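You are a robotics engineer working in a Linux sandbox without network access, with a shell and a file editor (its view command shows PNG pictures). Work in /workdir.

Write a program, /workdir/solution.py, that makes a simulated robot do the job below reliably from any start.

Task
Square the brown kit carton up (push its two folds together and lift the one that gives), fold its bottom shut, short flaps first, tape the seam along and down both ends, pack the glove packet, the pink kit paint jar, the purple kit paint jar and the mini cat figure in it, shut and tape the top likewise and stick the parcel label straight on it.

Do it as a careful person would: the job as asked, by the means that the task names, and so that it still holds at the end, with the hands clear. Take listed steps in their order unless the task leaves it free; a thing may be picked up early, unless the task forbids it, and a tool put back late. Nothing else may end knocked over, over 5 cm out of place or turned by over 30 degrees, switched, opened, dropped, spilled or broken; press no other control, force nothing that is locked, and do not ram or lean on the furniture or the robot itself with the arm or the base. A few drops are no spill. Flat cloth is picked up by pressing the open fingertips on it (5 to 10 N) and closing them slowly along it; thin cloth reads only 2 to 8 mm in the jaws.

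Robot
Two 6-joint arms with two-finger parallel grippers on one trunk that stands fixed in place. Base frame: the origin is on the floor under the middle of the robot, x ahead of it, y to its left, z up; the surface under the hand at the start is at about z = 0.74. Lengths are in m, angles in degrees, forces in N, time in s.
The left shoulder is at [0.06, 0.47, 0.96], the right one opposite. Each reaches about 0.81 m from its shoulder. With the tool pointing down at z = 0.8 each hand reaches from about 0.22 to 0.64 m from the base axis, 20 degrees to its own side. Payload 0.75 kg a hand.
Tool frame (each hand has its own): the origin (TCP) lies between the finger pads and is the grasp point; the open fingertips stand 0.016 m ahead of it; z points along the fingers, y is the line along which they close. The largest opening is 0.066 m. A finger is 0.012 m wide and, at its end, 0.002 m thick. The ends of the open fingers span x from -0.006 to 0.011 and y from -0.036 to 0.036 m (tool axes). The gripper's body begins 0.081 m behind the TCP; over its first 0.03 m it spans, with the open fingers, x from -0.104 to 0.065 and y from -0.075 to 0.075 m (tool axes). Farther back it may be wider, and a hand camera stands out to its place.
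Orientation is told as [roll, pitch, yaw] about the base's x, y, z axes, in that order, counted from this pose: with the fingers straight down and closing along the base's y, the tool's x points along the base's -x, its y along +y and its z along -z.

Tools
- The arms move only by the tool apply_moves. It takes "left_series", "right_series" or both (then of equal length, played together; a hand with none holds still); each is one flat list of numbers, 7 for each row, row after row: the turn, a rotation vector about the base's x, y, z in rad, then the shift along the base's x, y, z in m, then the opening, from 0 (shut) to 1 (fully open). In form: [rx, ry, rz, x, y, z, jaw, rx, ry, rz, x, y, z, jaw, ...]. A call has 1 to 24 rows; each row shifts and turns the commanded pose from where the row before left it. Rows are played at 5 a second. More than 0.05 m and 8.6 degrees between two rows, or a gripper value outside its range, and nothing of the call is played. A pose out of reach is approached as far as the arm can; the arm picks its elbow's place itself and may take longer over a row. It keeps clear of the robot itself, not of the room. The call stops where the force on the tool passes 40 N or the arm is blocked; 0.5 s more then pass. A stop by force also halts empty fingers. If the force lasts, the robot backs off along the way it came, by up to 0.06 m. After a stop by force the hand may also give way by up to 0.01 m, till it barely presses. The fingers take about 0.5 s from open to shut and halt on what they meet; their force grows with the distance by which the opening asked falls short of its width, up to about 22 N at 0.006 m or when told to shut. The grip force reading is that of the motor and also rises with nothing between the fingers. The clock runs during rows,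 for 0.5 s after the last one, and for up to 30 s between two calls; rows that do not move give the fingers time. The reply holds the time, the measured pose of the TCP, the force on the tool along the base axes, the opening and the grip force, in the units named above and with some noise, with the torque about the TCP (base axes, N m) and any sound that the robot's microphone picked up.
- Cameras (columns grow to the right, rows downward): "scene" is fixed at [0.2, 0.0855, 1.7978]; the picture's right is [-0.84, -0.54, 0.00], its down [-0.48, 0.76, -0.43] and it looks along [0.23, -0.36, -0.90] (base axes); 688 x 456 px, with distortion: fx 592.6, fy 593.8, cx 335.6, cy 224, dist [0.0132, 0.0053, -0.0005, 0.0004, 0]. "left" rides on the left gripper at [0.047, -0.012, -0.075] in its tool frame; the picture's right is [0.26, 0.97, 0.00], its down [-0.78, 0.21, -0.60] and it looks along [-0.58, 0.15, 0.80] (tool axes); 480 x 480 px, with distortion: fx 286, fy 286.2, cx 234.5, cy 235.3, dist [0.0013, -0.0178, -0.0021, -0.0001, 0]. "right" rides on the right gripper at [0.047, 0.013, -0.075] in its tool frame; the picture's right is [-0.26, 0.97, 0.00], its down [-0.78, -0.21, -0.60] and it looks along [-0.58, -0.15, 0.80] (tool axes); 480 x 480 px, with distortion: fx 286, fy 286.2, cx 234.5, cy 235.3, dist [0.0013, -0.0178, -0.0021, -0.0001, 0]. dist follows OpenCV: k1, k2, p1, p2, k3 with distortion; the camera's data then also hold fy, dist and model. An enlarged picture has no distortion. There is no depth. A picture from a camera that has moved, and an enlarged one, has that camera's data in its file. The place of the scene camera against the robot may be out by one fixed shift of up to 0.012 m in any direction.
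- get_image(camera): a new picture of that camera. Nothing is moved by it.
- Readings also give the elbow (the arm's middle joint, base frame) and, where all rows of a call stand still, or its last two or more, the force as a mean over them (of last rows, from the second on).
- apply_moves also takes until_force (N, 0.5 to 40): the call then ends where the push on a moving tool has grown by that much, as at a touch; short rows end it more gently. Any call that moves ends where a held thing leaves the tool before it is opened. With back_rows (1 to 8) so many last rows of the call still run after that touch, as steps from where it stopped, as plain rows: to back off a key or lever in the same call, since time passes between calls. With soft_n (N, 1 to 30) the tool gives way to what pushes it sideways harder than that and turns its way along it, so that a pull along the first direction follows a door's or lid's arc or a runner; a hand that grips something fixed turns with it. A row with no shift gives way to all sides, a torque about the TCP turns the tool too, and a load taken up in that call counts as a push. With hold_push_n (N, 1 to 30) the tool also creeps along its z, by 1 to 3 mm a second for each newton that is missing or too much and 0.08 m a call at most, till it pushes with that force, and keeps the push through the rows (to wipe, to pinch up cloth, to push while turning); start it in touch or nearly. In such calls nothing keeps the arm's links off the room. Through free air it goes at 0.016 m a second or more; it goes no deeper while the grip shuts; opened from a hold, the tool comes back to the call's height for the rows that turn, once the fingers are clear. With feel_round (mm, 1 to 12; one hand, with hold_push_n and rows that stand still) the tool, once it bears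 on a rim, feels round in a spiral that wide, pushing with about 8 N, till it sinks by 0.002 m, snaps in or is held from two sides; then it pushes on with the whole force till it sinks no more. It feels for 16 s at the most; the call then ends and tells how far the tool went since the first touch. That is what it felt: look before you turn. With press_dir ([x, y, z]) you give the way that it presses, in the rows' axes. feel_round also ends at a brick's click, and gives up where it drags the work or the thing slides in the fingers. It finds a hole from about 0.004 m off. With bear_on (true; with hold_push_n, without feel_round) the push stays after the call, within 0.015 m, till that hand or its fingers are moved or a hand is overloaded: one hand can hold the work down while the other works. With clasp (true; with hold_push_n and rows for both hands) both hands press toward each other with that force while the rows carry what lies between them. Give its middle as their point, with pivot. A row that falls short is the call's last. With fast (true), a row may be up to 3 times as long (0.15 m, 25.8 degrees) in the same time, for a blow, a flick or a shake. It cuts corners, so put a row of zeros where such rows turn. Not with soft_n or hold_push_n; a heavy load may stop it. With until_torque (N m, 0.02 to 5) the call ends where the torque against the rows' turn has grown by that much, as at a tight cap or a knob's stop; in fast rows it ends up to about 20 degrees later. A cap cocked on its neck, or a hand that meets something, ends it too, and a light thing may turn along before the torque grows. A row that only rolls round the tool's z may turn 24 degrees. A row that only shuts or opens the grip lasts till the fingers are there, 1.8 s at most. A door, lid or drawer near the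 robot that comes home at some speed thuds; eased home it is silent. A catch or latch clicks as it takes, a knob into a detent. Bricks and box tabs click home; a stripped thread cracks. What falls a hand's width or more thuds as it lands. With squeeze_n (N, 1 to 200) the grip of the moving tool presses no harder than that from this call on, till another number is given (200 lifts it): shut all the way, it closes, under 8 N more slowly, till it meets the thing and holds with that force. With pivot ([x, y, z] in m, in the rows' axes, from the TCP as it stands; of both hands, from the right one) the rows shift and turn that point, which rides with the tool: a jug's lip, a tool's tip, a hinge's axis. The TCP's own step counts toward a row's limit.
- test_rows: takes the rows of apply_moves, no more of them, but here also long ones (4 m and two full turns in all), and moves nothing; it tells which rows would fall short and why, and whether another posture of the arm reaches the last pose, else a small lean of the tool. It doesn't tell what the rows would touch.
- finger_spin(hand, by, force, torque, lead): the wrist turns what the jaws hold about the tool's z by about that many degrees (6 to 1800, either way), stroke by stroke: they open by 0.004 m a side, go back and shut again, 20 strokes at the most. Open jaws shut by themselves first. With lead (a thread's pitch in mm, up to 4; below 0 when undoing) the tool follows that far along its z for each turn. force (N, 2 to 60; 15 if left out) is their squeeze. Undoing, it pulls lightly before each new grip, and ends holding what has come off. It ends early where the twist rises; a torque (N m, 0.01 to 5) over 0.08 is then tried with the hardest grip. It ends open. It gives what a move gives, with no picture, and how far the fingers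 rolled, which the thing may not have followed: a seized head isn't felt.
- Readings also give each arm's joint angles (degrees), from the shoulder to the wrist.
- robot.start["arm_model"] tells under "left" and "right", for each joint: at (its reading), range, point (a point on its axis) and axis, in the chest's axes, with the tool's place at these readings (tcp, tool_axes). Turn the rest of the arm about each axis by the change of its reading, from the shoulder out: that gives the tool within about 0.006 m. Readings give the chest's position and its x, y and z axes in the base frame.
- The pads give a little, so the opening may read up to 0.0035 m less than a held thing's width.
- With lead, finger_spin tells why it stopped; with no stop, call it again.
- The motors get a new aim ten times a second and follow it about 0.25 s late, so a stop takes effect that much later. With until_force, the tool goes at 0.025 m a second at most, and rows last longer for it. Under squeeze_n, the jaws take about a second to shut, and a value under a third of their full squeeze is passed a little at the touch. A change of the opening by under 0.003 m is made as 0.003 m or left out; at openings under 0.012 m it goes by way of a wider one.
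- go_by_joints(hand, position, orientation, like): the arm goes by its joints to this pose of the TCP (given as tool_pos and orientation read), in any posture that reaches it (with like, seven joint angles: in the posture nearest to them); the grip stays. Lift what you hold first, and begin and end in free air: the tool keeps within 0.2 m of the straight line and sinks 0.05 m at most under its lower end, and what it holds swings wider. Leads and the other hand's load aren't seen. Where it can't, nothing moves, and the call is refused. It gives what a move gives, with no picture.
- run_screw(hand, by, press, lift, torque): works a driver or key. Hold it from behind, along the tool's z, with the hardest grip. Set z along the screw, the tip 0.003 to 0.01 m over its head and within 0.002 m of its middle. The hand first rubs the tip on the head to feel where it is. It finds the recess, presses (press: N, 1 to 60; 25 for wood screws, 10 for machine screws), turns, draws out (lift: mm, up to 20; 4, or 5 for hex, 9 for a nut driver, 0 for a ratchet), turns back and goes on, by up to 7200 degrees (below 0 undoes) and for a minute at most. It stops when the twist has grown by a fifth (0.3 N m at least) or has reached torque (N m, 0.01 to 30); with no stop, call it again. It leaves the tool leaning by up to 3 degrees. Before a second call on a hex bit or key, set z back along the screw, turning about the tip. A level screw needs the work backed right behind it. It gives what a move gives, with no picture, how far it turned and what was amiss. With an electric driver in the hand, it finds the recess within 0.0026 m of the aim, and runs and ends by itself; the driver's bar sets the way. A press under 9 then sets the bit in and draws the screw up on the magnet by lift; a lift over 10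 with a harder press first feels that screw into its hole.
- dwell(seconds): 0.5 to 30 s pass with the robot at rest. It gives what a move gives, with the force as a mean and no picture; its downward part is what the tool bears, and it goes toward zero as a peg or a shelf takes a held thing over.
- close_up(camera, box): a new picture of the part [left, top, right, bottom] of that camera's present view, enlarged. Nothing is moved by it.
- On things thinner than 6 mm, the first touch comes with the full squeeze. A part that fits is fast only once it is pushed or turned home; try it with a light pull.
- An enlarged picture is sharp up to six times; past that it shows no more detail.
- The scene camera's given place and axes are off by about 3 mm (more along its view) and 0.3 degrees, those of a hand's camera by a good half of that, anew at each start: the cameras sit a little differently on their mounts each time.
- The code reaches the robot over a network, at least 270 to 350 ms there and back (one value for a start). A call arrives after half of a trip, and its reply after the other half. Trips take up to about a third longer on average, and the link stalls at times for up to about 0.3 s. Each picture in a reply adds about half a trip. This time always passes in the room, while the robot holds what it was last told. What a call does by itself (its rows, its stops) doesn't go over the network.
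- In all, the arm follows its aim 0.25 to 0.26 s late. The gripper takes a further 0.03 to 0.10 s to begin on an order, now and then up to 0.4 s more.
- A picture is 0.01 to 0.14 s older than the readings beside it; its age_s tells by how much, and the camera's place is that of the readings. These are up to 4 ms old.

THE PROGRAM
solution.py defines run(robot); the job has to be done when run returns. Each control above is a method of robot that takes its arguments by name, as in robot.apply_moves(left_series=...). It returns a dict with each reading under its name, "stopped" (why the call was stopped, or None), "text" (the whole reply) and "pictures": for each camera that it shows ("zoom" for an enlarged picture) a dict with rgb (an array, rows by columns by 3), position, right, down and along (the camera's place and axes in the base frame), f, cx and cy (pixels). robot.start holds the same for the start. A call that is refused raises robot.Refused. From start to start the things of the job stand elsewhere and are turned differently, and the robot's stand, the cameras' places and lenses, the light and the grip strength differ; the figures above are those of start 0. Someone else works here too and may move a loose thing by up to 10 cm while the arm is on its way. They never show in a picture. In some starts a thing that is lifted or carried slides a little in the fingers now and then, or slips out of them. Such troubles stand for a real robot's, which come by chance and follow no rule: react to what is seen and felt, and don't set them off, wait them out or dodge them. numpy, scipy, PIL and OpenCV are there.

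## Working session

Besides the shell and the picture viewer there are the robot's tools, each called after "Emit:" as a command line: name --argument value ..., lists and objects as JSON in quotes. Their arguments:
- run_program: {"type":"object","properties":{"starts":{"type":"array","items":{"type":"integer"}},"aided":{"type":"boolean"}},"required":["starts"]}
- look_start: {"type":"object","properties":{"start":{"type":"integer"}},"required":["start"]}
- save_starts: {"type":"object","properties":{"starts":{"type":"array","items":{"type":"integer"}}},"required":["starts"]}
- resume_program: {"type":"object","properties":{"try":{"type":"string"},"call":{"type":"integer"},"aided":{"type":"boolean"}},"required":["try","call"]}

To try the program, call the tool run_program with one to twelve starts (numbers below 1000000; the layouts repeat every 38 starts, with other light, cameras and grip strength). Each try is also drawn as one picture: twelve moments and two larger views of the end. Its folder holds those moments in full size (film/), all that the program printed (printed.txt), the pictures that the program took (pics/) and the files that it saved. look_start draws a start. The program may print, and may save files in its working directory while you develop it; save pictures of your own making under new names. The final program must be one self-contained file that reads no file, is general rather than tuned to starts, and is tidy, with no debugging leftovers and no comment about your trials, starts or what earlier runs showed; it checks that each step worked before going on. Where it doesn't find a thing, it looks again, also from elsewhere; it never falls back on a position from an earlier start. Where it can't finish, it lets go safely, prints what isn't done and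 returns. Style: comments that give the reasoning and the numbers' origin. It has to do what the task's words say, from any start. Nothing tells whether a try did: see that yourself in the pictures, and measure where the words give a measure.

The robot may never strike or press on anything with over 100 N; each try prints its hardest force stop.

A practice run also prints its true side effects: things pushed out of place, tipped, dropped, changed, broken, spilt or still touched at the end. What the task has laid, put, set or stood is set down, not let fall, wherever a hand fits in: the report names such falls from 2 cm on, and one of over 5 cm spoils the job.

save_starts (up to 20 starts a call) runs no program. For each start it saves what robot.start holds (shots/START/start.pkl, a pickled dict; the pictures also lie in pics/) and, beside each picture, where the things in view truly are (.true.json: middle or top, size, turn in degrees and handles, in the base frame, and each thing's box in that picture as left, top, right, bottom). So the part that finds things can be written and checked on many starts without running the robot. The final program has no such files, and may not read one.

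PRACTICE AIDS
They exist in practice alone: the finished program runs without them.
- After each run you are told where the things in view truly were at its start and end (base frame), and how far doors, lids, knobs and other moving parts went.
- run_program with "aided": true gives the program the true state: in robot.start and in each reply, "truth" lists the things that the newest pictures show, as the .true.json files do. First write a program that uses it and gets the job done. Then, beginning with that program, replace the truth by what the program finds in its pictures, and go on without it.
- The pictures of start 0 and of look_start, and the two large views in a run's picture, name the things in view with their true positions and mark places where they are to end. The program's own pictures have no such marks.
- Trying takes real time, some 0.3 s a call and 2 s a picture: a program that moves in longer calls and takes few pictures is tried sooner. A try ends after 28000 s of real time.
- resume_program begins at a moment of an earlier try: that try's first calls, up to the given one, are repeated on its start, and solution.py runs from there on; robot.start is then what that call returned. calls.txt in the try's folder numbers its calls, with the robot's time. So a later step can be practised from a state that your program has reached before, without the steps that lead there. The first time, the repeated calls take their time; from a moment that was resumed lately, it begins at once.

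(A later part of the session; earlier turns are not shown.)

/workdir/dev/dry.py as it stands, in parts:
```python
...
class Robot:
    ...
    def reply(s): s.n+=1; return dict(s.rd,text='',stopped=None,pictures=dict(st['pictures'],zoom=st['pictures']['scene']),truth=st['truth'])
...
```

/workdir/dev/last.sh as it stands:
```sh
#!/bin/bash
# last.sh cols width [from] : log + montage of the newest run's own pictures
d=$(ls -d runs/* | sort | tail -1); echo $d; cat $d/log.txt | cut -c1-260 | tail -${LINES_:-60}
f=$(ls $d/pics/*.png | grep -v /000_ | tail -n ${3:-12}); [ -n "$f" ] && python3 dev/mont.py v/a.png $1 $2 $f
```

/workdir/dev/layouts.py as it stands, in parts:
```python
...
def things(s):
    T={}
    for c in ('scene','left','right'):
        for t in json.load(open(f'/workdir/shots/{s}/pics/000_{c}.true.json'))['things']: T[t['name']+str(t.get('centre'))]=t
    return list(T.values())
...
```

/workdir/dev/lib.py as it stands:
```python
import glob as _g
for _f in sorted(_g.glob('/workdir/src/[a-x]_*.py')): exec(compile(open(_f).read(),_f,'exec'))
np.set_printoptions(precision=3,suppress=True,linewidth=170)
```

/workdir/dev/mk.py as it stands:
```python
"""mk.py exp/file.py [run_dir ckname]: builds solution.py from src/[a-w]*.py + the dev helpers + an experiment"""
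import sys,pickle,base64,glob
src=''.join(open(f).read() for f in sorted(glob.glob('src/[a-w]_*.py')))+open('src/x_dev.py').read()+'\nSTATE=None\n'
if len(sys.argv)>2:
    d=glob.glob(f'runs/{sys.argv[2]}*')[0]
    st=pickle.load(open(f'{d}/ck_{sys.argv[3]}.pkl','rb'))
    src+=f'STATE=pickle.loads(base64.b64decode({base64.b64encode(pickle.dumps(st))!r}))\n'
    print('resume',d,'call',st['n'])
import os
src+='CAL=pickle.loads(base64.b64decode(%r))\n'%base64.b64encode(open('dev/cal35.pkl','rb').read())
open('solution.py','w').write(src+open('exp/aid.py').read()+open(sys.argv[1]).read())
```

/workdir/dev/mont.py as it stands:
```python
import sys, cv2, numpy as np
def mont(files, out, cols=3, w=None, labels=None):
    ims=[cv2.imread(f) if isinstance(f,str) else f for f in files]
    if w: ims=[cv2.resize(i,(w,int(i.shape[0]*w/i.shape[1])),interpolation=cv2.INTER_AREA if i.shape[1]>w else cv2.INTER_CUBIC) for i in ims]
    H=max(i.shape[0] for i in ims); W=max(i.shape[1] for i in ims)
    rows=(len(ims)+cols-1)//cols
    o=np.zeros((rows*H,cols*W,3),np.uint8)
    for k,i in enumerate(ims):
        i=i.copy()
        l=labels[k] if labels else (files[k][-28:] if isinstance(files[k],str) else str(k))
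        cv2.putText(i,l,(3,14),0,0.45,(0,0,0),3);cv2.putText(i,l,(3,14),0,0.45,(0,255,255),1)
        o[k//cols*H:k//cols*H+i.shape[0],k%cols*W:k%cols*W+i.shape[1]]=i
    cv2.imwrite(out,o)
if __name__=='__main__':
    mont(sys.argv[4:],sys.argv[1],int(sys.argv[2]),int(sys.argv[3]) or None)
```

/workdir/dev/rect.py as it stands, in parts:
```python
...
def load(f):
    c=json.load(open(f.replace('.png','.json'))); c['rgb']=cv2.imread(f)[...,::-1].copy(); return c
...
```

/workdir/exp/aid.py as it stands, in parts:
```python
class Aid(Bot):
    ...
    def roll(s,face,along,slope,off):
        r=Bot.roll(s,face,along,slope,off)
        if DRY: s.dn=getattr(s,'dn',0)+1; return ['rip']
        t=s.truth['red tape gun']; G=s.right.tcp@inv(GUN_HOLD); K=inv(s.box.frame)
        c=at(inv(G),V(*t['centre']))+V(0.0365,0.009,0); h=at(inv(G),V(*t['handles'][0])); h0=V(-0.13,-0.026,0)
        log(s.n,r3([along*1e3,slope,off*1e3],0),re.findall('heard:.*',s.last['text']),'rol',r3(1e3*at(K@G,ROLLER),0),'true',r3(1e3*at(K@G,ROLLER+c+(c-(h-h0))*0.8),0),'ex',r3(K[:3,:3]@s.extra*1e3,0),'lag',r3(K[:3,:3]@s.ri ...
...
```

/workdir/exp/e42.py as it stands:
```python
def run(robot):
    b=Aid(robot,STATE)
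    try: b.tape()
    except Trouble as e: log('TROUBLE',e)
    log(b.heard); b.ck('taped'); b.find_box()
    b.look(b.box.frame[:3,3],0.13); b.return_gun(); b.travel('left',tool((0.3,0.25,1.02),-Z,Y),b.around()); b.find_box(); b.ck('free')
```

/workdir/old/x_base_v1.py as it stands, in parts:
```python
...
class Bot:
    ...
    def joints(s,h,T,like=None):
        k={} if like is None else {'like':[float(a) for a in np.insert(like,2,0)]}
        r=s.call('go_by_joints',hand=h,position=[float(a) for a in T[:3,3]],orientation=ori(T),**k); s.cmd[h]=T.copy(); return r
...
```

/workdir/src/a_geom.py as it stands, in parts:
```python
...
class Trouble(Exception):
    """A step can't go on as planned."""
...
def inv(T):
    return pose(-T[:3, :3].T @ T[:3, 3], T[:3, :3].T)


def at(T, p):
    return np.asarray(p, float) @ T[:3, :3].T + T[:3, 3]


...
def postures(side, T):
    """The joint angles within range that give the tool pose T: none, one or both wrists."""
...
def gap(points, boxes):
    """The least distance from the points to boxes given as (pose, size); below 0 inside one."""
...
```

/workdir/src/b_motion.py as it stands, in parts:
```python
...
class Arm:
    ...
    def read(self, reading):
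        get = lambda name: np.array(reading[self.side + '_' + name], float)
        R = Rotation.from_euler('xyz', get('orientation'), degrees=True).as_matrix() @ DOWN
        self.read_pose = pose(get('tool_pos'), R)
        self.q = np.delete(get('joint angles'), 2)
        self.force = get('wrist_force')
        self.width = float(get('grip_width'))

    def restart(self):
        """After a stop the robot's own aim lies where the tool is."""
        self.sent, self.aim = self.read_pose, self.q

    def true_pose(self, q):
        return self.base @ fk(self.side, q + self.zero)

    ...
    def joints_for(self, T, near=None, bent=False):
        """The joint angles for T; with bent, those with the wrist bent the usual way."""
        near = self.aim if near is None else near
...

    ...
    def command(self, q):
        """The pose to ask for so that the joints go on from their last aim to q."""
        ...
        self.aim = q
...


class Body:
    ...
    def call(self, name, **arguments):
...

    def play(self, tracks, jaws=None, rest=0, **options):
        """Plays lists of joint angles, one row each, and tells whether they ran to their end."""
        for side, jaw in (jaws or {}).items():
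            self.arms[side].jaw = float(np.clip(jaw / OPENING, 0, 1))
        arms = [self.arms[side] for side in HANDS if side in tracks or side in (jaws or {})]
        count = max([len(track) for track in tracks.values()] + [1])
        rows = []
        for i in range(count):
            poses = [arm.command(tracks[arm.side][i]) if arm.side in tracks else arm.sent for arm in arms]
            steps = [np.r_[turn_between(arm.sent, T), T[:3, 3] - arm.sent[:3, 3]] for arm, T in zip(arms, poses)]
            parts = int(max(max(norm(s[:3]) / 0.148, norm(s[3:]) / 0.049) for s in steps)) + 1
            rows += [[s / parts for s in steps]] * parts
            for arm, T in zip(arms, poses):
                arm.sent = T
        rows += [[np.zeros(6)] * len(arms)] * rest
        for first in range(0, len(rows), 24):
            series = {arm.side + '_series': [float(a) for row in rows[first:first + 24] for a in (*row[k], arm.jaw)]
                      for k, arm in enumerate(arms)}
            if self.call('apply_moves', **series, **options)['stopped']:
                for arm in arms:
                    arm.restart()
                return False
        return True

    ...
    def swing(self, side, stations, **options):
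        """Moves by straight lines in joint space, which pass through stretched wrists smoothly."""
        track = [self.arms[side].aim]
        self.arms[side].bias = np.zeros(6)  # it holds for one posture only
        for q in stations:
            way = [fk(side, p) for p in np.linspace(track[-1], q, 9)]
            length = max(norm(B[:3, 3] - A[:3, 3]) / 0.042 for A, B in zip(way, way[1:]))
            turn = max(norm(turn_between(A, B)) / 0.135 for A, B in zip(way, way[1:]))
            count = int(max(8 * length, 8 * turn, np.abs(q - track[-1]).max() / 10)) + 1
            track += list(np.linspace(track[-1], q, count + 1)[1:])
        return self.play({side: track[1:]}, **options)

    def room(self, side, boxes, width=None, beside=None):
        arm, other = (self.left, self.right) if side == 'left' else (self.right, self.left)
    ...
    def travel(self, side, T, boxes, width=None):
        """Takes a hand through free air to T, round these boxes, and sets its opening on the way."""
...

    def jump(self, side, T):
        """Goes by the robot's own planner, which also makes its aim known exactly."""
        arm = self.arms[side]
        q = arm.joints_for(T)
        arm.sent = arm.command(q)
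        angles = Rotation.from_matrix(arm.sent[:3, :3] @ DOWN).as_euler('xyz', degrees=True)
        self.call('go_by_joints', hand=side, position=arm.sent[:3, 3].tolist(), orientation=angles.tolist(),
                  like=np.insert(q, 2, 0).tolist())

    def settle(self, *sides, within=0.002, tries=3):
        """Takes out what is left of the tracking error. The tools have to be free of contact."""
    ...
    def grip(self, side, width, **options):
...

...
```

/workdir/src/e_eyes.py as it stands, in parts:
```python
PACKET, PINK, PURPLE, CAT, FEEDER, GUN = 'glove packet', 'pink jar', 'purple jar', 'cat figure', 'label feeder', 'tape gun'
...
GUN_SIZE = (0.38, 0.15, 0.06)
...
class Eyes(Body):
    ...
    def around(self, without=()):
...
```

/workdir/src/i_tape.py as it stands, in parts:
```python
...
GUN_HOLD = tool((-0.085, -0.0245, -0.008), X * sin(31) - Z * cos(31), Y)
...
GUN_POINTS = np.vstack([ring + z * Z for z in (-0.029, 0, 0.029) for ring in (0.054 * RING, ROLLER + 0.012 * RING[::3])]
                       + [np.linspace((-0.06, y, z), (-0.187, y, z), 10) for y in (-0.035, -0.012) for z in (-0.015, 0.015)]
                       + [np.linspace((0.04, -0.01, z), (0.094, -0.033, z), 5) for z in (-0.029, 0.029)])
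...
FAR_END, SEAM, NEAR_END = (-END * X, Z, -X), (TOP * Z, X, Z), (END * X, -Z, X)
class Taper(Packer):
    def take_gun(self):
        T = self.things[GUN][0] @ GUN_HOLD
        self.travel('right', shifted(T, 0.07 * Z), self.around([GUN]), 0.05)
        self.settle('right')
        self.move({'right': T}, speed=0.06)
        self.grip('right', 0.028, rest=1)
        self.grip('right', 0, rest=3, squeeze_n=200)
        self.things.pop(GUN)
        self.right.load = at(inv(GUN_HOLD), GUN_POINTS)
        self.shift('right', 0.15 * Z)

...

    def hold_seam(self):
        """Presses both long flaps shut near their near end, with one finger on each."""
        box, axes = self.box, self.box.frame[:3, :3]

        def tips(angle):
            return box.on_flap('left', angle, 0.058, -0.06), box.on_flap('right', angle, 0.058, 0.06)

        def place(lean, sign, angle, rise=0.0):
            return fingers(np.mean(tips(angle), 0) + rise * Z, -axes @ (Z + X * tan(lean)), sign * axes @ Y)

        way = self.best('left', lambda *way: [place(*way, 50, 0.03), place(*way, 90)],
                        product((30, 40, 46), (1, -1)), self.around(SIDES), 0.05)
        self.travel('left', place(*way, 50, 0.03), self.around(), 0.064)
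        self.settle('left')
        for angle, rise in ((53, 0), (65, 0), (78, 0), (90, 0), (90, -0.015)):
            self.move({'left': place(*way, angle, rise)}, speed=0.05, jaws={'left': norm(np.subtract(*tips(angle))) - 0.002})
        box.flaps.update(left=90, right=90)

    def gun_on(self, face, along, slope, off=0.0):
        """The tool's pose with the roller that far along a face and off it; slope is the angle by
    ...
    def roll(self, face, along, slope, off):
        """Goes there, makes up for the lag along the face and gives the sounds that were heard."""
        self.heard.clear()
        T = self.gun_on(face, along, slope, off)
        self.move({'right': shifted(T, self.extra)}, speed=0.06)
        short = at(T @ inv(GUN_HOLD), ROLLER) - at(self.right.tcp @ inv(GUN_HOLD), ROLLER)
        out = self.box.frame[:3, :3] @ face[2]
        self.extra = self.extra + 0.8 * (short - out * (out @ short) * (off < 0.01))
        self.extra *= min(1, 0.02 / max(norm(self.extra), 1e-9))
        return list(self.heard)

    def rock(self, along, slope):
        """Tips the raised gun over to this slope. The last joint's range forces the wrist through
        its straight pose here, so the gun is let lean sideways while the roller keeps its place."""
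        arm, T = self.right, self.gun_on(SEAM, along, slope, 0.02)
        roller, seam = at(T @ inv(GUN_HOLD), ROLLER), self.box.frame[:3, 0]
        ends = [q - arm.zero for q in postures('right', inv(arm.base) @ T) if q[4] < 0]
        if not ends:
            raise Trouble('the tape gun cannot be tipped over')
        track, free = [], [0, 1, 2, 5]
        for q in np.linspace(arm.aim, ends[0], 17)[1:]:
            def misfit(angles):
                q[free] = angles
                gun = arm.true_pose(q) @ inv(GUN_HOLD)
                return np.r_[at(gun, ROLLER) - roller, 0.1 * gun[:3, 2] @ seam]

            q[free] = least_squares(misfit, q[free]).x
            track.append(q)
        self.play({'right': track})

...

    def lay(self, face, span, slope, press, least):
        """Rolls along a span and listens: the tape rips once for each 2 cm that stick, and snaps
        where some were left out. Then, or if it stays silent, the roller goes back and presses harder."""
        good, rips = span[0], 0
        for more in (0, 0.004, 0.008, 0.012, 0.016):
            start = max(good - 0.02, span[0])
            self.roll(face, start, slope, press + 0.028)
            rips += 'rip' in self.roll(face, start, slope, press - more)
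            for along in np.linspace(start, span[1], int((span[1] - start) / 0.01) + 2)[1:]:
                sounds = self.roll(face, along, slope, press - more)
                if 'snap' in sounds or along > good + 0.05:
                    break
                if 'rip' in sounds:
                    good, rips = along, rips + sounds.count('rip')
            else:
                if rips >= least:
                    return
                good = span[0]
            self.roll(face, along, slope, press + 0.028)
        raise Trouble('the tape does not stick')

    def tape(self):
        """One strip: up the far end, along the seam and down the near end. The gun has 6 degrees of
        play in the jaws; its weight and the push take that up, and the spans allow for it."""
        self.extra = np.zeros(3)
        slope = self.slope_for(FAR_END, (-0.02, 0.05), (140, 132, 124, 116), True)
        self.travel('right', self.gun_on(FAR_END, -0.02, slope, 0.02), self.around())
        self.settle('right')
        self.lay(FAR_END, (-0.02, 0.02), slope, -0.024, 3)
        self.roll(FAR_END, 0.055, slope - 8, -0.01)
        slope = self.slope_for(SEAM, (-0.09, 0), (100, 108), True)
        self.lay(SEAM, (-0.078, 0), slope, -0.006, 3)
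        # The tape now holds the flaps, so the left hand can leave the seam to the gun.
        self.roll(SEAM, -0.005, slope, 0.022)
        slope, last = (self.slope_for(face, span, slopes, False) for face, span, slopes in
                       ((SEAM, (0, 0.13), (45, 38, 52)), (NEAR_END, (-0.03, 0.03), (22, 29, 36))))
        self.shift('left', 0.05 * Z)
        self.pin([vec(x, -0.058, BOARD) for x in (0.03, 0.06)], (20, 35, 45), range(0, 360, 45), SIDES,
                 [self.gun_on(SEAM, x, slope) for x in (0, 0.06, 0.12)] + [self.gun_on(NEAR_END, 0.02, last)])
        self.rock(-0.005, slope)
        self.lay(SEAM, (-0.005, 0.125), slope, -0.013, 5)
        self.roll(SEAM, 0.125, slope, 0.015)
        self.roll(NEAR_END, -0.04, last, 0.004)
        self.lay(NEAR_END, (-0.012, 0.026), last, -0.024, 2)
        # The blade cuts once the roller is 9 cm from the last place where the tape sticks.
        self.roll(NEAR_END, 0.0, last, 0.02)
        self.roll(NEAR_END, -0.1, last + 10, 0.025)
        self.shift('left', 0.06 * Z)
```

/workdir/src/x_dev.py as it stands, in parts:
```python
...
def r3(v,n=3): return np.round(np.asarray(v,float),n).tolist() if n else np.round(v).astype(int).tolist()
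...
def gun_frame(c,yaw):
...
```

```bash
cd /workdir; LINES_=100 dev/last.sh 2 600 2
```

```text
runs/073_start35
560 [-20, 124, 4] [] rol [-132, -1, -20] true [-126, -5, -29] ex [0, 1, 0] lag [-2, 0, 0]
561 [-20, 124, -24] [] rol [-113, 3, -21] true [-123, -1, -37] ex [0, -1, 1] lag [-7, 4, 4]
562 [-12, 124, -24] [] rol [-112, 0, -14] true [-122, -4, -31] ex [0, -1, 3] lag [-6, 3, 2]
563 [-4, 124, -24] [] rol [-112, 0, -5] true [-123, -5, -20] ex [0, -1, 3] lag [-5, 3, 2]
564 [4, 124, -24] [] rol [-112, -1, 4] true [-122, -7, -10] ex [0, 0, 3] lag [-6, 2, 2]
565 [12, 124, -24] [] rol [-112, 1, 13] true [-123, -4, -2] ex [0, -1, 2] lag [-4, 2, 4]
566 [20, 124, -24] [] rol [-112, 1, 20] true [-123, -4, 5] ex [0, -1, 2] lag [-4, 2, 4]
567 [20, 124, 4] [] rol [-132, -2, 31] true [-143, -7, 15] ex [0, 0, -7] lag [-1, 1, 11]
568 [-20, 124, 4] [] rol [-134, -2, -17] true [-144, -7, -33] ex [0, 2, -9] lag [-2, 0, 12]
569 [-20, 124, -28] ['heard: rip'] rol [-112, 3, -30] true [-121, -2, -46] ex [0, -1, -1] lag [-8, 4, 5]
570 [-12, 124, -28] [] rol [-111, 1, -17] true [-122, -3, -32] ex [0, -1, 3] lag [-7, 3, 3]
571 [-4, 124, -28] [] rol [-111, 1, -5] true [-121, -4, -20] ex [0, -2, 4] lag [-7, 4, 2]
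572 [4, 124, -28] [] rol [-111, 0, 5] true [-122, -5, -11] ex [0, -2, 3] lag [-8, 4, 3]
573 [12, 124, -28] [] rol [-111, 0, 12] true [-122, -4, -3] ex [0, -2, 3] lag [-7, 3, 3]
574 [20, 124, -28] [] rol [-110, 0, 21] true [-123, -5, 6] ex [0, -2, 3] lag [-6, 3, 4]
575 [20, 124, 4] [] rol [-132, -3, 32] true [-144, -7, 15] ex [0, 1, -7] lag [-1, 1, 11]
576 [-20, 124, 4] [] rol [-134, 0, -19] true [-145, -5, -34] ex [0, 1, -8] lag [-2, 1, 11]
577 [-20, 124, -32] [] rol [-111, 3, -29] true [-122, -2, -45] ex [0, -2, -1] lag [-10, 6, 5]
578 [-12, 124, -32] [] rol [-109, 1, -16] true [-121, -4, -32] ex [0, -3, 3] lag [-9, 4, 3]
579 [-4, 124, -32] ['heard: snap, rip'] rol [-109, 0, -4] true [-121, -4, -20] ex [0, -3, 3] lag [-9, 5, 3]
580 [-4, 124, 4] [] rol [-134, -4, 7] true [-144, -9, -9] ex [0, 1, -6] lag [-2, 1, 10]
581 [-20, 124, 4] [] rol [-134, -1, -17] true [-144, -5, -33] ex [0, 1, -8] lag [-2, 1, 11]
582 [-20, 124, -36] ['heard: snap, rip'] rol [-108, 3, -30] true [-121, -2, -47] ex [0, -1, 1] lag [-11, 5, 5]
583 [-12, 124, -36] ['heard: snap, rip'] rol [-108, 1, -16] true [-121, -5, -34] ex [0, -2, 4] lag [-10, 5, 3]
584 [-12, 124, 4] [] rol [-132, -3, 2] true [-143, -7, -14] ex [0, 0, -7] lag [-1, 1, 12]
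585 [-20, 124, 4] [] rol [-133, -1, -17] true [-144, -7, -34] ex [0, 1, -10] lag [-2, 1, 12]
586 [-20, 124, -40] ['heard: snap, rip'] rol [-108, 4, -31] true [-122, 0, -49] ex [0, -2, 0] lag [-13, 7, 6]
587 [-12, 124, -40] ['heard: snap, rip'] rol [-107, 2, -17] true [-120, -3, -34] ex [0, -4, 3] lag [-12, 7, 5]
588 [-12, 124, 4] [] rol [-134, -5, 0] true [-145, -9, -18] ex [0, 0, -7] lag [-2, 1, 12]
TROUBLE the tape does not stick
[]
CK taped 588
589 box [0.393, -0.135, 0.793] 146.8 off [0, -1] -0.5
589  bt=90.3 back=92.4 ft=90.2 lt=90.0 left=87.6 rt=90.0 right=87.6 [([0.352, -0.201, 0.793], 146.0, 90)]
607 grip right 0.05 -> 0.0497 lag [4, -3, 6]
610 box [0.412, -0.067, 0.793] 132.9 off [19, 69] -13.9
610  bb=89.8 bt=46.9 back=92.4 ft=49.4 left=87.6 rb=89.7 rt=90.0 right=87.6 [([0.357, -0.121, 0.793], 132.0, 90)]
CK free 610
```

View /workdir/v/a.png

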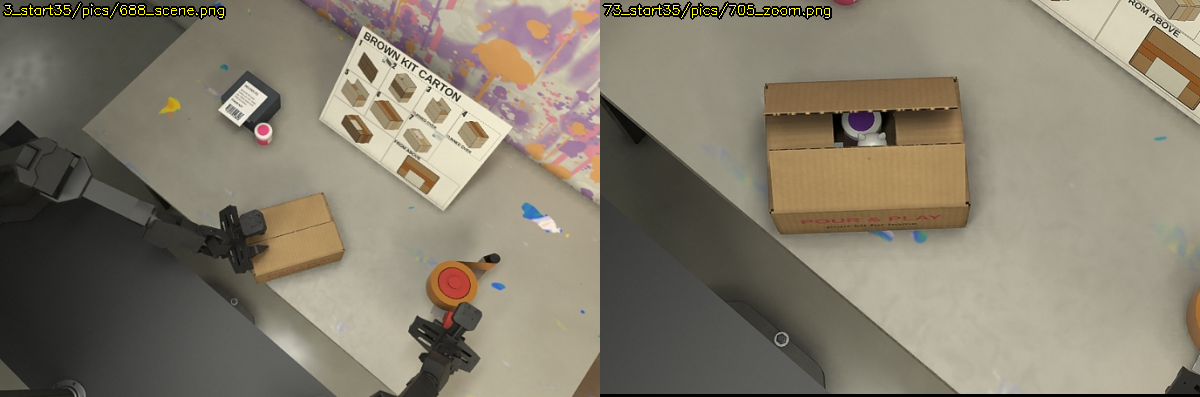

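```bash
cd /workdir; python3 - <<'E'
p='src/i_tape.py'; s=open(p).read()
a=s.index('    def lay('); b=s.index('    def tape(')
s=s[:a]+'''    def stroke(self, face, span, slope, press):
        """Rolls along a span and gives the sounds with the places where they were heard. The tape
        rips once for each 2 cm that stick, and snaps where it starts anew after a gap."""
        self.roll(face, span[0], slope, 0.03 - press)
        places = np.linspace(*span, int((span[1] - span[0]) / 0.01) + 2)
        sounds = [(along, sound) for along in places for sound in self.roll(face, along, slope, -press)]
        self.roll(face, span[1], slope, 0.03 - press)
        return sounds

    def tape_end(self, face, span, slope, least):
        for press in (0.034, 0.039, 0.044):
            runs = ' '.join(sound for _, sound in self.stroke(face, span, slope, press)).split('snap')
            if max(run.count('rip') for run in runs) >= least:
                return
            span = span[0] - 0.004, span[1] + 0.004
        raise Trouble('the tape does not stick to the end of the carton')

    def tape_seam(self, span, slope, press):
        """Goes back and presses harder from where the tape snapped or stayed silent."""
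        for attempt in range(4):
            good = span[0]
            for along, sound in self.stroke(SEAM, span, slope, press + 0.004 * attempt):
                if along > good + 0.05 or sound == 'snap' and (along > span[0] or not attempt):
                    break
                good = along
            else:
                if good > span[1] - 0.04:
                    return
            span = max(good - 0.03, -0.082), span[1]
        raise Trouble('the tape does not stick to the seam')

'''+s[b:]
s=s.replace("self.lay(FAR_END, (-0.02, 0.02), slope, -0.024, 3)","self.tape_end(FAR_END, (-0.016, 0.02), slope, 3)")
s=s.replace("self.lay(SEAM, (-0.078, 0), slope, -0.006, 3)","self.tape_seam((-0.078, 0), slope, 0.006)")
s=s.replace("        self.roll(SEAM, -0.005, slope, 0.022)\n","")
s=s.replace("self.lay(SEAM, (-0.005, 0.125), slope, -0.013, 5)\n        self.roll(SEAM, 0.125, slope, 0.015)","self.tape_seam((-0.005, 0.125), slope, 0.013)")
s=s.replace("self.roll(NEAR_END, -0.04, last, 0.004)\n        self.lay(NEAR_END, (-0.012, 0.026), last, -0.024, 2)","self.roll(NEAR_END, -0.04, last, 0.0)\n        self.tape_end(NEAR_END, (-0.012, 0.022), last, 2)")
s=s.replace("self.gun_on(FAR_END, -0.02, slope, 0.02)","self.gun_on(FAR_END, -0.016, slope, 0.02)")
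s=s.replace("self.extra = self.extra + 0.8 * (short - out * (out @ short) * (off < 0.01))","self.extra = self.extra + 0.6 * (short - out * (out @ short) * (off < 0.01))")
open(p,'w').write(s)
p='exp/aid.py'; s=open(p).read()
s=s.replace("return ['rip']","return ['rip']")
open(p,'w').write(s)
E
sed -i 's/b.return_gun(); b.travel/b.return_gun(); b.shift("left",0.06*Z); b.travel/' exp/e42.py; python3 dev/mk.py exp/e42.py 070 held && python3 dev/dry.py 35 | tail -1
```

```text
resume runs/070_start35 call 554
dry ok 77 calls 254 rows 8 bad
```

Emit:
resume_program --try "runs/070_start35" --call 554 --aided true

```text
start 35: the program ran to its end; ended at 1210 s after 137 calls; force stops 0; side effects: none; picture: runs/074_start35/film.png
truly, at the start (base frame, m): brown kit carton middle [0.474, -0.105, 0.742], turned -90.0 degrees; glove packet middle [0.44, 0.348, 0.753], turned 91.0 degrees; brown kit carton inside top [0.429, -0.105, 0.818], turned -90.0 degrees; kit paint jar middle [0.566, 0.042, 0.765], turned 7.0 degrees; kit paint jar middle [0.497, 0.235, 0.765], turned 35.0 degrees; mini cat figure middle [0.352, 0.304, 0.778], turned -99.0 degrees; parcel label middle [0.594, 0.195, 0.815], turned -90.0 degrees; brown kit carton left bottom flap middle [0.389, -0.07, 0.748], turned to 0.0 degrees (shut 90.0, open 0.0); brown kit carton front bottom flap middle [0.385, -0.105, 0.742], turned to 0.0 degrees (shut 90.0, open 0.0); label feeder middle [0.62, 0.195, 0.777], turned -90.0 degrees; brown kit carton back bottom flap middle [0.385, -0.255, 0.751], turned to 0.0 degrees (shut 90.0, open 0.0); brown kit carton left wall middle [0.474, -0.07, 0.748], turned to 2.0 degrees (shut 90.0, open 0.0); brown kit carton back wall middle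 [0.474, -0.255, 0.751], turned to 178.0 degrees (shut 90.0, open 0.0); brown kit carton left top flap middle [0.559, -0.07, 0.748], turned to 0.0 degrees (shut 90.0, open 0.0)
truly, at the end (base frame, m): brown kit carton middle [0.35, -0.199, 0.793], turned 146.0 degrees; kit paint jar middle [0.577, 0.111, 0.765], turned 39.0 degrees; parcel label middle [0.594, 0.195, 0.815], turned -90.0 degrees; red tape gun middle [0.435, -0.527, 0.769], turned -49.0 degrees; brown kit carton left top flap middle [0.451, -0.176, 0.839], turned to 90.0 degrees (shut 90.0, open 0.0); brown kit carton left wall middle [0.483, -0.196, 0.793], turned to 87.6 degrees (shut 90.0, open 0.0); brown kit carton front top flap middle [0.371, -0.167, 0.843], turned to 90.0 degrees (shut 90.0, open 0.0); brown kit carton right top flap middle [0.33, -0.091, 0.839], turned to 90.0 degrees (shut 90.0, open 0.0); brown kit carton right wall middle [0.298, -0.071, 0.793], turned to 87.6 degrees (shut 90.0, open 0.0); brown kit carton back top flap middle [0.41, -0.1, 0.843], turned to 90.3 degrees (shut 90.0, open 0.0); label feeder middle [0.62, 0.195, 0.777], turned -90.0 degrees; brown kit carton back wall middle [0.431, -0.068, 0.792], turned to 92.4 degrees (shut 90.0, open 0.0)
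truly, parts that move: brown kit carton left bottom flap turns from 90 (shut) to 0 (open) degrees: 0 at the start, 0 to 0 on the way, 0 at the end; brown kit carton front bottom flap turns from 90 (shut) to 0 (open) degrees: 0 at the start, 0 to 0 on the way, 0 at the end; brown kit carton back bottom flap turns from 90 (shut) to 0 (open) degrees: 0 at the start, 0 to 89.8 on the way, 89.8 at the end; brown kit carton left wall turns from 90 (shut) to 0 (open) degrees: 2 at the start, 2 to 87.6 on the way, 87.6 at the end; brown kit carton back wall turns from 90 (shut) to 0 (open) degrees: 178 at the start, 92.4 to 178 on the way, 92.4 at the end; brown kit carton left top flap turns from 90 (shut) to 0 (open) degrees: 0 at the start, 0 to 90 on the way, 90 at the end; brown kit carton right top flap turns from 90 (shut) to 0 (open) degrees: 90 at the start, 90 to 90 on the way, 90 at the end; brown kit carton back top flap turns from 90 (shut) to 0 (open) degrees: 86.8 at the start, 86.8 to 90.3 on the way, 90.3 at the end
```

```bash
cd /workdir; LINES_=100 dev/last.sh 2 600 4
```

```text
runs/074_start35
586 [-5, 45, 17] [] rol [-7, 14, 33] true [-9, 17, 21] ex [0, -16, 0] lag [-93, 39, 33]
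587 apply_moves !! None ["right hand out of reach, approached as far as the arm can: row 2 (row 2: the arm can't take that pose from this posture; short by 0.008 m and 0.0 degrees)"]
587 [-5, 45, -13] [] rol [-9, 13, 27] true [-10, 15, 14] ex [2, -20, 0] lag [-95, 46, 57]
588 [4, 45, -13] [] rol [4, 6, 26] true [2, 9, 13] ex [2, -20, 0] lag [-94, 45, 56]
589 [14, 45, -13] [] rol [13, 1, 29] true [12, 3, 17] ex [2, -20, 0] lag [-94, 43, 59]
590 [23, 45, -13] [] rol [20, 5, 25] true [19, 5, 14] ex [4, -20, 0] lag [-95, 43, 55]
591 [32, 45, -13] [] rol [29, 8, 23] true [28, 10, 11] ex [4, -20, 0] lag [-96, 43, 53]
592 [41, 45, -13] [] rol [38, 8, 23] true [37, 11, 10] ex [5, -19, 0] lag [-96, 43, 53]
593 [51, 45, -13] [] rol [47, 9, 23] true [47, 11, 10] ex [6, -19, 0] lag [-97, 43, 53]
594 [60, 45, -13] [] rol [57, 10, 23] true [55, 11, 10] ex [6, -19, 0] lag [-97, 43, 53]
595 [69, 45, -13] [] rol [69, 10, 23] true [68, 13, 11] ex [5, -19, 0] lag [-97, 43, 53]
596 [79, 45, -13] [] rol [76, 11, 23] true [74, 13, 11] ex [5, -19, 0] lag [-97, 45, 53]
597 [88, 45, -13] [] rol [86, 12, 23] true [86, 14, 10] ex [4, -20, 0] lag [-97, 45, 54]
598 [97, 45, -13] [] rol [96, 11, 23] true [94, 12, 10] ex [4, -20, 0] lag [-97, 46, 53]
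599 [106, 45, -13] ['heard: snap'] rol [104, 11, 23] true [102, 13, 12] ex [4, -20, 0] lag [-98, 46, 53]
600 [116, 45, -13] [] rol [113, 12, 24] true [111, 13, 11] ex [4, -20, 0] lag [-98, 46, 54]
601 [125, 45, -13] [] rol [122, 12, 24] true [120, 13, 13] ex [4, -19, 0] lag [-98, 46, 55]
602 [125, 45, 17] [] rol [127, 12, 53] true [126, 13, 41] ex [2, -18, -8] lag [-96, 44, 53]
603 apply_moves !! None ['right hand out of reach, approached as far as the arm can: row 11 (row 11: joint 4 at its end (1 is at the shoulder); short by 0.008 m and 0.0 degrees)']
603 [-35, 45, 13] [] rol [13, 15, 43] true [12, 16, 31] ex [-13, -13, -8] lag [-50, 47, 56]
604 apply_moves !! None ['right hand out of reach, approached as far as the arm can: row 3 (row 3: joint 4 at its end (1 is at the shoulder); short by 0.012 m and 0.0 degrees)']
604 [-35, 45, -17] [] rol [-3, 17, 22] true [-4, 20, 10] ex [-16, -11, -4] lag [-43, 43, 65]
605 [-26, 45, -17] [] rol [6, 18, 22] true [5, 20, 11] ex [-17, -11, -2] lag [-45, 42, 60]
606 [-16, 45, -17] [] rol [17, 16, 29] true [16, 19, 17] ex [-17, -10, -1] lag [-46, 40, 65]
607 [-7, 45, -17] [] rol [23, 15, 32] true [22, 16, 21] ex [-18, -9, 0] lag [-48, 39, 68]
608 [3, 45, -17] [] rol [31, 12, 33] true [30, 14, 21] ex [-18, -8, 0] lag [-47, 38, 69]
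609 [12, 45, -17] [] rol [39, 14, 30] true [38, 16, 16] ex [-18, -9, 0] lag [-46, 38, 64]
610 [21, 45, -17] [] rol [48, 17, 28] true [46, 18, 15] ex [-17, -10, 0] lag [-47, 40, 62]
611 [31, 45, -17] [] rol [58, 17, 28] true [57, 19, 15] ex [-17, -10, 0] lag [-46, 41, 62]
612 [40, 45, -17] [] rol [66, 19, 27] true [65, 21, 14] ex [-17, -11, 0] lag [-47, 42, 61]
613 [50, 45, -17] [] rol [76, 18, 29] true [75, 21, 16] ex [-17, -11, 0] lag [-48, 43, 64]
614 [59, 45, -17] [] rol [85, 18, 31] true [84, 21, 18] ex [-16, -11, 0] lag [-48, 44, 65]
615 [69, 45, -17] [] rol [95, 17, 30] true [94, 19, 18] ex [-17, -11, 0] lag [-48, 43, 65]
616 [78, 45, -17] [] rol [104, 17, 31] true [102, 19, 17] ex [-17, -11, 0] lag [-48, 42, 65]
617 [87, 45, -17] [] rol [113, 18, 30] true [112, 19, 17] ex [-17, -11, 0] lag [-48, 42, 65]
618 [97, 45, -17] [] rol [122, 17, 31] true [121, 20, 17] ex [-17, -11, 0] lag [-49, 42, 65]
619 [106, 45, -17] [] rol [132, 18, 29] true [131, 20, 17] ex [-16, -11, 0] lag [-49, 42, 63]
620 [116, 45, -17] [] rol [140, 18, 29] true [138, 20, 16] ex [-16, -12, 0] lag [-49, 42, 64]
621 [125, 45, -17] [] rol [149, 18, 29] true [149, 19, 18] ex [-16, -12, 0] lag [-49, 41, 64]
622 [125, 45, 13] [] rol [153, 16, 59] true [153, 18, 46] ex [-15, -10, -8] lag [-47, 39, 63]
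623 apply_moves !! None ['right hand out of reach, approached as far as the arm can: row 14 (row 14: joint 4 at its end (1 is at the shoulder); short by 0.011 m and 0.0 degrees)']
623 [-65, 45, 9] [] rol [-2, 20, 51] true [-5, 23, 39] ex [-18, -8, -3] lag [-7, 44, 68]
624 [-65, 45, -21] [] rol [1, 22, 24] true [0, 24, 12] ex [-19, -7, -1] lag [-9, 43, 66]
625 [-56, 45, -21] [] rol [12, 23, 23] true [11, 26, 11] ex [-19, -7, 0] lag [-10, 42, 63]
626 [-46, 45, -21] [] rol [20, 22, 25] true [19, 24, 12] ex [-19, -6, 0] lag [-11, 41, 64]
627 [-37, 45, -21] [] rol [27, 18, 27] true [26, 20, 14] ex [-19, -6, 0] lag [-11, 38, 66]
628 [-27, 45, -21] [] rol [34, 15, 29] true [34, 16, 17] ex [-19, -5, 0] lag [-12, 37, 68]
629 [-18, 45, -21] [] rol [42, 15, 29] true [41, 16, 16] ex [-19, -5, 0] lag [-12, 36, 67]
630 [-8, 45, -21] [] rol [52, 17, 27] true [52, 19, 15] ex [-19, -5, 0] lag [-12, 37, 66]
631 [2, 45, -21] [] rol [60, 19, 26] true [59, 20, 14] ex [-19, -6, 0] lag [-13, 39, 64]
632 [11, 45, -21] [] rol [68, 21, 25] true [67, 23, 12] ex [-19, -7, 0] lag [-14, 40, 64]
633 [20, 45, -21] [] rol [79, 21, 27] true [79, 22, 14] ex [-19, -7, 0] lag [-13, 41, 65]
634 [30, 45, -21] [] rol [88, 20, 28] true [87, 22, 16] ex [-19, -7, 0] lag [-13, 41, 67]
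635 [39, 45, -21] [] rol [96, 21, 28] true [94, 22, 16] ex [-19, -7, 0] lag [-14, 41, 66]
636 [49, 45, -21] [] rol [106, 21, 28] true [105, 23, 14] ex [-19, -7, 0] lag [-14, 42, 66]
637 [58, 45, -21] [] rol [114, 22, 27] true [113, 23, 14] ex [-19, -7, 0] lag [-15, 42, 66]
638 [68, 45, -21] [] rol [123, 22, 28] true [121, 23, 16] ex [-19, -7, 0] lag [-15, 42, 66]
639 [77, 45, -21] [] rol [135, 21, 28] true [133, 23, 16] ex [-19, -7, 0] lag [-14, 41, 67]
640 [87, 45, -21] [] rol [143, 21, 28] true [143, 21, 16] ex [-19, -7, 0] lag [-14, 41, 66]
641 [96, 45, -21] [] rol [152, 21, 28] true [150, 23, 15] ex [-19, -7, 0] lag [-15, 41, 66]
642 [106, 45, -21] [] rol [161, 21, 28] true [161, 22, 17] ex [-19, -7, 0] lag [-15, 40, 67]
643 [115, 45, -21] [] rol [170, 22, 28] true [169, 24, 16] ex [-19, -7, 0] lag [-15, 41, 67]
644 [125, 45, -21] [] rol [179, 21, 29] true [178, 21, 16] ex [-19, -7, 0] lag [-16, 40, 67]
645 [125, 45, 9] [] rol [185, 19, 56] true [183, 20, 45] ex [-19, -7, 0] lag [-12, 38, 64]
646 apply_moves !! None ['right hand out of reach, approached as far as the arm can: row 17 (row 17: joint 4 at its end (1 is at the shoulder); short by 0.007 m and 0.0 degrees)']
646 [-82, 45, 5] [] rol [-5, 26, 53] true [-7, 26, 41] ex [-19, -6, 0] lag [11, 44, 65]
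647 [-82, 45, -25] [] rol [2, 25, 26] true [0, 26, 13] ex [-19, -6, 0] lag [9, 46, 68]
648 [-72, 45, -25] [] rol [11, 25, 23] true [10, 26, 11] ex [-19, -6, 0] lag [8, 44, 66]
649 [-62, 45, -25] [] rol [19, 22, 26] true [19, 22, 14] ex [-19, -5, 0] lag [7, 43, 69]
650 [-52, 45, -25] [] rol [27, 20, 26] true [26, 22, 14] ex [-19, -5, 0] lag [7, 41, 69]
651 [-43, 45, -25] [] rol [36, 20, 25] true [34, 21, 13] ex [-19, -5, 0] lag [7, 41, 67]
652 [-33, 45, -25] [] rol [46, 16, 28] true [45, 18, 15] ex [-20, -4, 0] lag [7, 40, 70]
653 [-23, 45, -25] [] rol [55, 20, 26] true [54, 20, 14] ex [-19, -5, 0] lag [7, 41, 68]
654 [-13, 45, -25] [] rol [64, 21, 26] true [63, 22, 13] ex [-19, -5, 0] lag [6, 42, 68]
655 [-3, 45, -25] [] rol [73, 21, 27] true [72, 22, 14] ex [-19, -5, 0] lag [5, 42, 70]
656 [7, 45, -25] [] rol [81, 21, 28] true [80, 21, 16] ex [-19, -5, 0] lag [4, 42, 70]
657 [17, 45, -25] [] rol [91, 21, 28] true [89, 22, 14] ex [-19, -5, 0] lag [4, 42, 70]
658 [26, 45, -25] [] rol [102, 22, 27] true [100, 23, 15] ex [-19, -6, 0] lag [4, 43, 69]
659 [36, 45, -25] [] rol [110, 21, 28] true [109, 22, 14] ex [-19, -6, 0] lag [4, 42, 70]
660 [46, 45, -25] [] rol [119, 22, 26] true [118, 22, 13] ex [-19, -6, 0] lag [3, 42, 69]
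661 [56, 45, -25] [] rol [128, 22, 28] true [128, 22, 16] ex [-19, -6, 0] lag [2, 42, 70]
662 [66, 45, -25] [] rol [137, 24, 26] true [136, 24, 15] ex [-19, -6, 0] lag [2, 43, 69]
663 [76, 45, -25] [] rol [147, 23, 27] true [146, 24, 14] ex [-19, -6, 0] lag [2, 43, 69]
664 [86, 45, -25] [] rol [157, 23, 27] true [156, 23, 14] ex [-19, -6, 0] lag [2, 42, 69]
665 [95, 45, -25] [] rol [167, 23, 28] true [167, 22, 15] ex [-19, -6, 0] lag [2, 43, 70]
666 [105, 45, -25] [] rol [176, 22, 27] true [174, 22, 15] ex [-19, -6, 0] lag [2, 42, 70]
667 [115, 45, -25] [] rol [185, 22, 27] true [183, 22, 14] ex [-19, -6, 0] lag [1, 42, 69]
668 [125, 45, -25] [] rol [196, 23, 29] true [196, 22, 17] ex [-19, -6, 0] lag [2, 43, 71]
669 [125, 45, 5] [] rol [201, 23, 56] true [199, 23, 44] ex [-19, -6, 0] lag [6, 42, 68]
TROUBLE the tape does not stick to the seam
[]
CK taped 669
670 box [0.392, -0.135, 0.793] 146.4 off [-1, 0] -0.9
670  bt=90.3 back=92.4 ft=90.1 lt=90.0 left=87.6 rt=90.0 right=87.6 [([0.351, -0.2, 0.793], 146.0, 90)]
672 apply_moves !! None ['right hand out of reach, approached as far as the arm can: row 18 (row 18: joint 4 at its end (1 is at the shoulder); short by 0.036 m and 4.0 degrees)']
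675 apply_moves !! None ['right hand out of reach, approached as far as the arm can: row 2 (row 2: joint 4 at its end (1 is at the shoulder); short by 0.027 m and 5.0 degrees)']
687 grip right 0.05 -> 0.0497 lag [-5, 51, 160]
691 box [0.39, -0.134, 0.793] 146.7 off [-1, 2] 0.3
691  bt=90.3 back=92.4 ft=90.0 lt=90.0 left=87.6 rt=90.0 right=87.6 [([0.35, -0.199, 0.793], 146.0, 90)]
CK free 691
```

View /workdir/v/a.png

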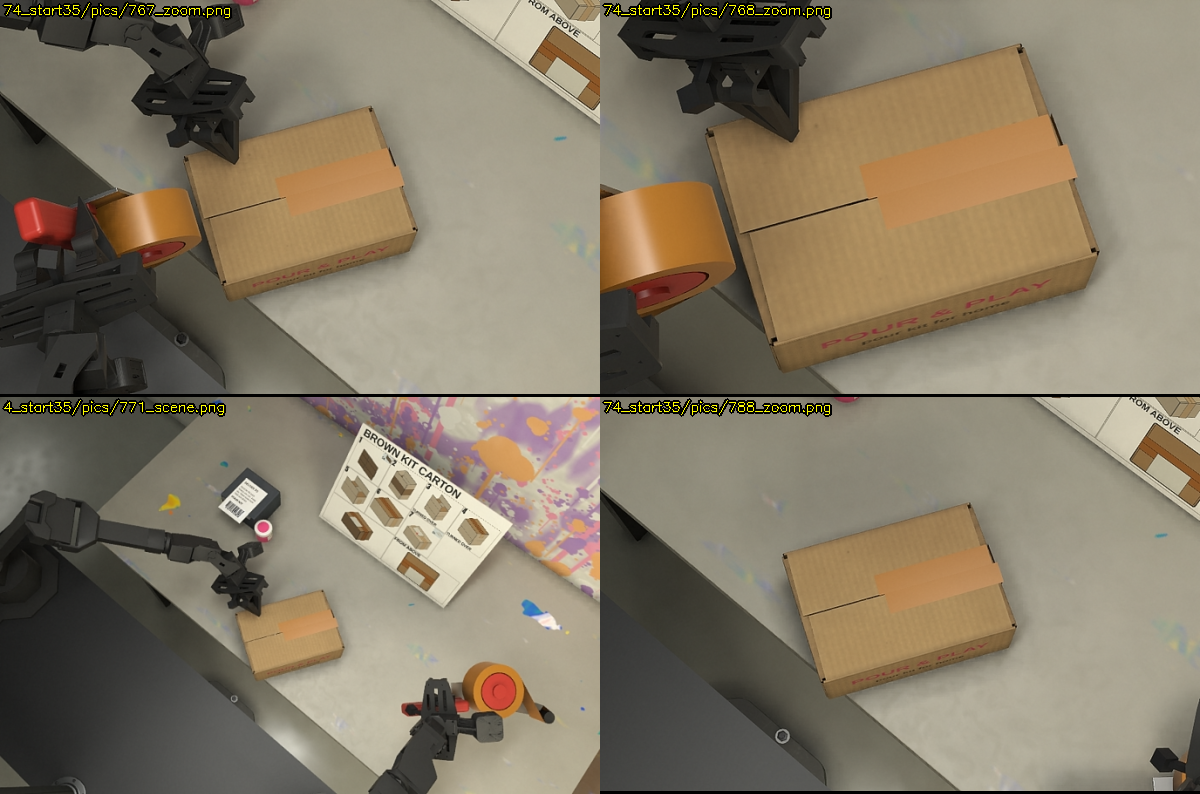

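```bash
cd /workdir; head -32 runs/074_start35/log.txt | cut -c1-220; python3 - <<'E'
exec(open('/workdir/dev/lib.py').read())
st=pickle.load(open('runs/074_start35/ck_taped.pkl','rb')); a=st['arms']['right']; print(a['q'],a['aim'],a['bias'])
E
```

```text
560 [-16, 124, -4] [] rol [-128, 1, -17] true [-126, -3, -28] ex [0, -1, 1] lag [-5, 3, 1]
561 [-16, 124, -34] ['heard: rip'] rol [-109, 3, -19] true [-122, -2, -34] ex [0, -2, 3] lag [-11, 6, 2]
562 [-7, 124, -34] ['heard: rip'] rol [-108, 0, -9] true [-121, -4, -26] ex [0, -2, 4] lag [-10, 5, 1]
563 [2, 124, -34] [] rol [-108, 0, 1] true [-121, -4, -15] ex [0, -3, 5] lag [-9, 5, 2]
564 [11, 124, -34] ['heard: rip'] rol [-108, 0, 10] true [-122, -5, -7] ex [0, -3, 5] lag [-9, 5, 1]
565 [20, 124, -34] [] rol [-108, 0, 21] true [-122, -6, 5] ex [0, -3, 5] lag [-9, 4, 2]
566 [20, 124, -4] [] rol [-124, -2, 33] true [-135, -7, 17] ex [0, -1, -3] lag [0, 2, 10]
567 [55, 116, -10] [] rol [-114, -1, 52] true [-126, -6, 37] ex [0, 0, -2] lag [1, 0, 0]
568 [-78, 100, 24] [] rol [-75, 5, 37] true [-90, 1, 25] ex [-2, -3, 0] lag [0, 4, -2]
569 [-78, 100, -6] ['heard: rip'] rol [-75, -4, 22] true [-77, 2, 11] ex [-3, -1, 0] lag [1, 4, 12]
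570 [-68, 100, -6] ['heard: rip'] rol [-66, 0, 19] true [-62, 6, 9] ex [-4, -1, 0] lag [1, 4, 8]
571 [-58, 100, -6] ['heard: rip'] rol [-59, 2, 19] true [-56, 6, 8] ex [-4, -2, 0] lag [0, 5, 9]
572 [-49, 100, -6] [] rol [-49, 2, 20] true [-46, 7, 8] ex [-3, -3, 0] lag [1, 6, 9]
573 [-39, 100, -6] ['heard: rip'] rol [-39, 0, 20] true [-35, 6, 8] ex [-3, -3, 0] lag [0, 6, 9]
574 [-29, 100, -6] [] rol [-30, 0, 20] true [-25, 6, 8] ex [-3, -3, 0] lag [-1, 6, 9]
575 [-20, 100, -6] ['heard: rip'] rol [-19, 0, 19] true [-16, 6, 8] ex [-3, -3, 0] lag [0, 6, 9]
576 [-10, 100, -6] [] rol [-10, 1, 19] true [-5, 6, 8] ex [-3, -4, 0] lag [0, 7, 8]
577 [0, 100, -6] ['heard: rip'] rol [-1, 2, 19] true [2, 8, 9] ex [-3, -5, 0] lag [-1, 8, 8]
578 [0, 100, 24] [] rol [-3, 4, 38] true [1, 10, 28] ex [-1, -7, 1] lag [-1, 6, -2]
579 best left (array([ 0.06  , -0.058 ,  0.0035]), 35, 20, 315) 0.018 [49, 36, 76, 42, 43, 41]
585 apply_moves !! None ["right hand out of reach, approached as far as the arm can: row 8 (row 8: the arm can't take that pose from this posture; short by 0.004 m and 1.0 degrees)"]
586 [-5, 45, 17] [] rol [-7, 14, 33] true [-9, 17, 21] ex [0, -16, 0] lag [-93, 39, 33]
587 apply_moves !! None ["right hand out of reach, approached as far as the arm can: row 2 (row 2: the arm can't take that pose from this posture; short by 0.008 m and 0.0 degrees)"]
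587 [-5, 45, -13] [] rol [-9, 13, 27] true [-10, 15, 14] ex [2, -20, 0] lag [-95, 46, 57]
588 [4, 45, -13] [] rol [4, 6, 26] true [2, 9, 13] ex [2, -20, 0] lag [-94, 45, 56]
589 [14, 45, -13] [] rol [13, 1, 29] true [12, 3, 17] ex [2, -20, 0] lag [-94, 43, 59]
590 [23, 45, -13] [] rol [20, 5, 25] true [19, 5, 14] ex [4, -20, 0] lag [-95, 43, 55]
591 [32, 45, -13] [] rol [29, 8, 23] true [28, 10, 11] ex [4, -20, 0] lag [-96, 43, 53]
592 [41, 45, -13] [] rol [38, 8, 23] true [37, 11, 10] ex [5, -19, 0] lag [-96, 43, 53]
593 [51, 45, -13] [] rol [47, 9, 23] true [47, 11, 10] ex [6, -19, 0] lag [-97, 43, 53]
594 [60, 45, -13] [] rol [57, 10, 23] true [55, 11, 10] ex [6, -19, 0] lag [-97, 43, 53]
595 [69, 45, -13] [] rol [69, 10, 23] true [68, 13, 11] ex [5, -19, 0] lag [-97, 43, 53]
[ 89.2  -7.5 114.5 106.1 -39.6  64.8] [ 89.562   8.742 111.599  89.479 -48.513  59.341] [ 0.     1.825 -2.5   -1.85   1.349  1.273]
```

```bash
cd /workdir; python3 - <<'E'
p='src/b_motion.py'; s=open(p).read()
s=s.replace("""            if self.call('apply_moves', **series, **options)['stopped']:
                for arm in arms:
                    arm.restart()
                return False
""","""            reply = self.call('apply_moves', **series, **options)
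            if reply['stopped'] or 'out of reach' in reply['text']:
                for arm in arms:
                    arm.restart()
                    if not reply['stopped']:  # the rows ended early, but the aim still bears the arm
                        arm.sent = arm.command(arm.q)
                return False
""")
s=s.replace("""        return self.play({side: track[1:]}, **options)

    def room""","""        return self.follow(side, track[1:], **options)

    def follow(self, side, track, **options):
        \"\"\"Rows can't take the wrist through its straight pose; that part is gone by joints.\"\"\"
        straight = [k for k, q in enumerate(track) if abs(q[4]) < 11]
        if straight:
            if straight[0] and not self.play({side: track[:straight[0]]}, **options):
                return False
            track = track[min(straight[-1] + 1, len(track) - 1):]
            self.jump(side, track[0])
        return self.play({side: track}, **options)

    def room""")
s=s.replace('''"""Moves by straight lines in joint space, which pass through stretched wrists smoothly."""''','''"""Moves by straight lines in joint space."""''')
s=s.replace("""    def jump(self, side, T):""","""    def jump(self, side, q):""").replace("""        q = arm.joints_for(T)
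        arm.sent = arm.command(q)
        angles""","""        arm.sent = arm.command(q)
        angles""")
open(p,'w').write(s)
p='src/i_tape.py'; s=open(p).read()
s=s.replace("self.play({'right': track})","self.follow('right', track)")
a=s.index('    def take_gun'); b=s.index('    def hold_seam')
s=s[:a]+'''    def over_gun(self, frame, rises):
        """Joint angles over the grip on the lying gun. The wrist is nearly straight there, and would
        whirl on an upright line, so its joints are kept still and the tool tips a little instead."""
        T = frame @ GUN_HOLD
        q = self.right.joints_for(T, bent=True)
        if q is None:
            raise Trouble('the tape gun is out of reach')
        miss = lambda arm, rise: self.right.true_pose(np.r_[arm, q[3:]])[:3, 3] - T[:3, 3] - rise * Z
        return [np.r_[least_squares(miss, q[:3], args=(rise,)).x, q[3:]] for rise in rises]

    def take_gun(self):
        down = self.over_gun(self.things[GUN][0], np.linspace(0.08, 0, 9))
        self.travel('right', self.right.true_pose(down[0]), self.around([GUN]), 0.05)
        self.settle('right')
        self.play({'right': down})
        self.grip('right', 0.028, rest=1)
        self.grip('right', 0, rest=3, squeeze_n=200)
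        self.things.pop(GUN)
        self.right.load = at(inv(GUN_HOLD), GUN_POINTS)
        self.play({'right': down[::-1]})

    def return_gun(self):
        down = self.over_gun(self.gun_home, np.r_[0.08, 0.06, 0.04, 0.03, 0.02, np.linspace(0.014, -0.002, 5)])
        self.travel('right', self.right.true_pose(down[0]), self.around())
        self.settle('right')
        self.play({'right': down})
        self.grip('right', 0.05, rest=2)
        self.right.load = np.zeros((0, 3))
        self.things[GUN] = self.gun_home, GUN_SIZE
        self.play({'right': down[3::-1]})

'''+s[b:]
open(p,'w').write(s)
E
cat > dev/s5.py <<'E'
exec(open('/workdir/dev/lib.py').read())
import json
for s in range(38):
    T=[t for c in ('scene','left','right') for t in json.load(open(f'/workdir/shots/{s}/pics/000_{c}.true.json'))['things'] if 'gun' in t['name']]
    if T:
        t=T[0]; q=[q for q in postures('right',gun_frame(t['centre'],t['yaw'])@GUN_HOLD) if q[4]>0]; print(s,t['centre'][:2],t['yaw'],r3(q,0),end=' | ')
E
python3 dev/s5.py;  python3 dev/mk.py exp/e42.py 070 held && python3 dev/dry.py 35 | tail -5
```

```text
7 [0.487, -0.636] -10.0 [[-29, 26, 128, 111, 11, -129]] | 8 [0.463, -0.647] 7.0 [[-40, 27, 125, 78, 23, -119]] | resume runs/070_start35 call 554
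dry ok 65 calls 221 rows 0 bad
```

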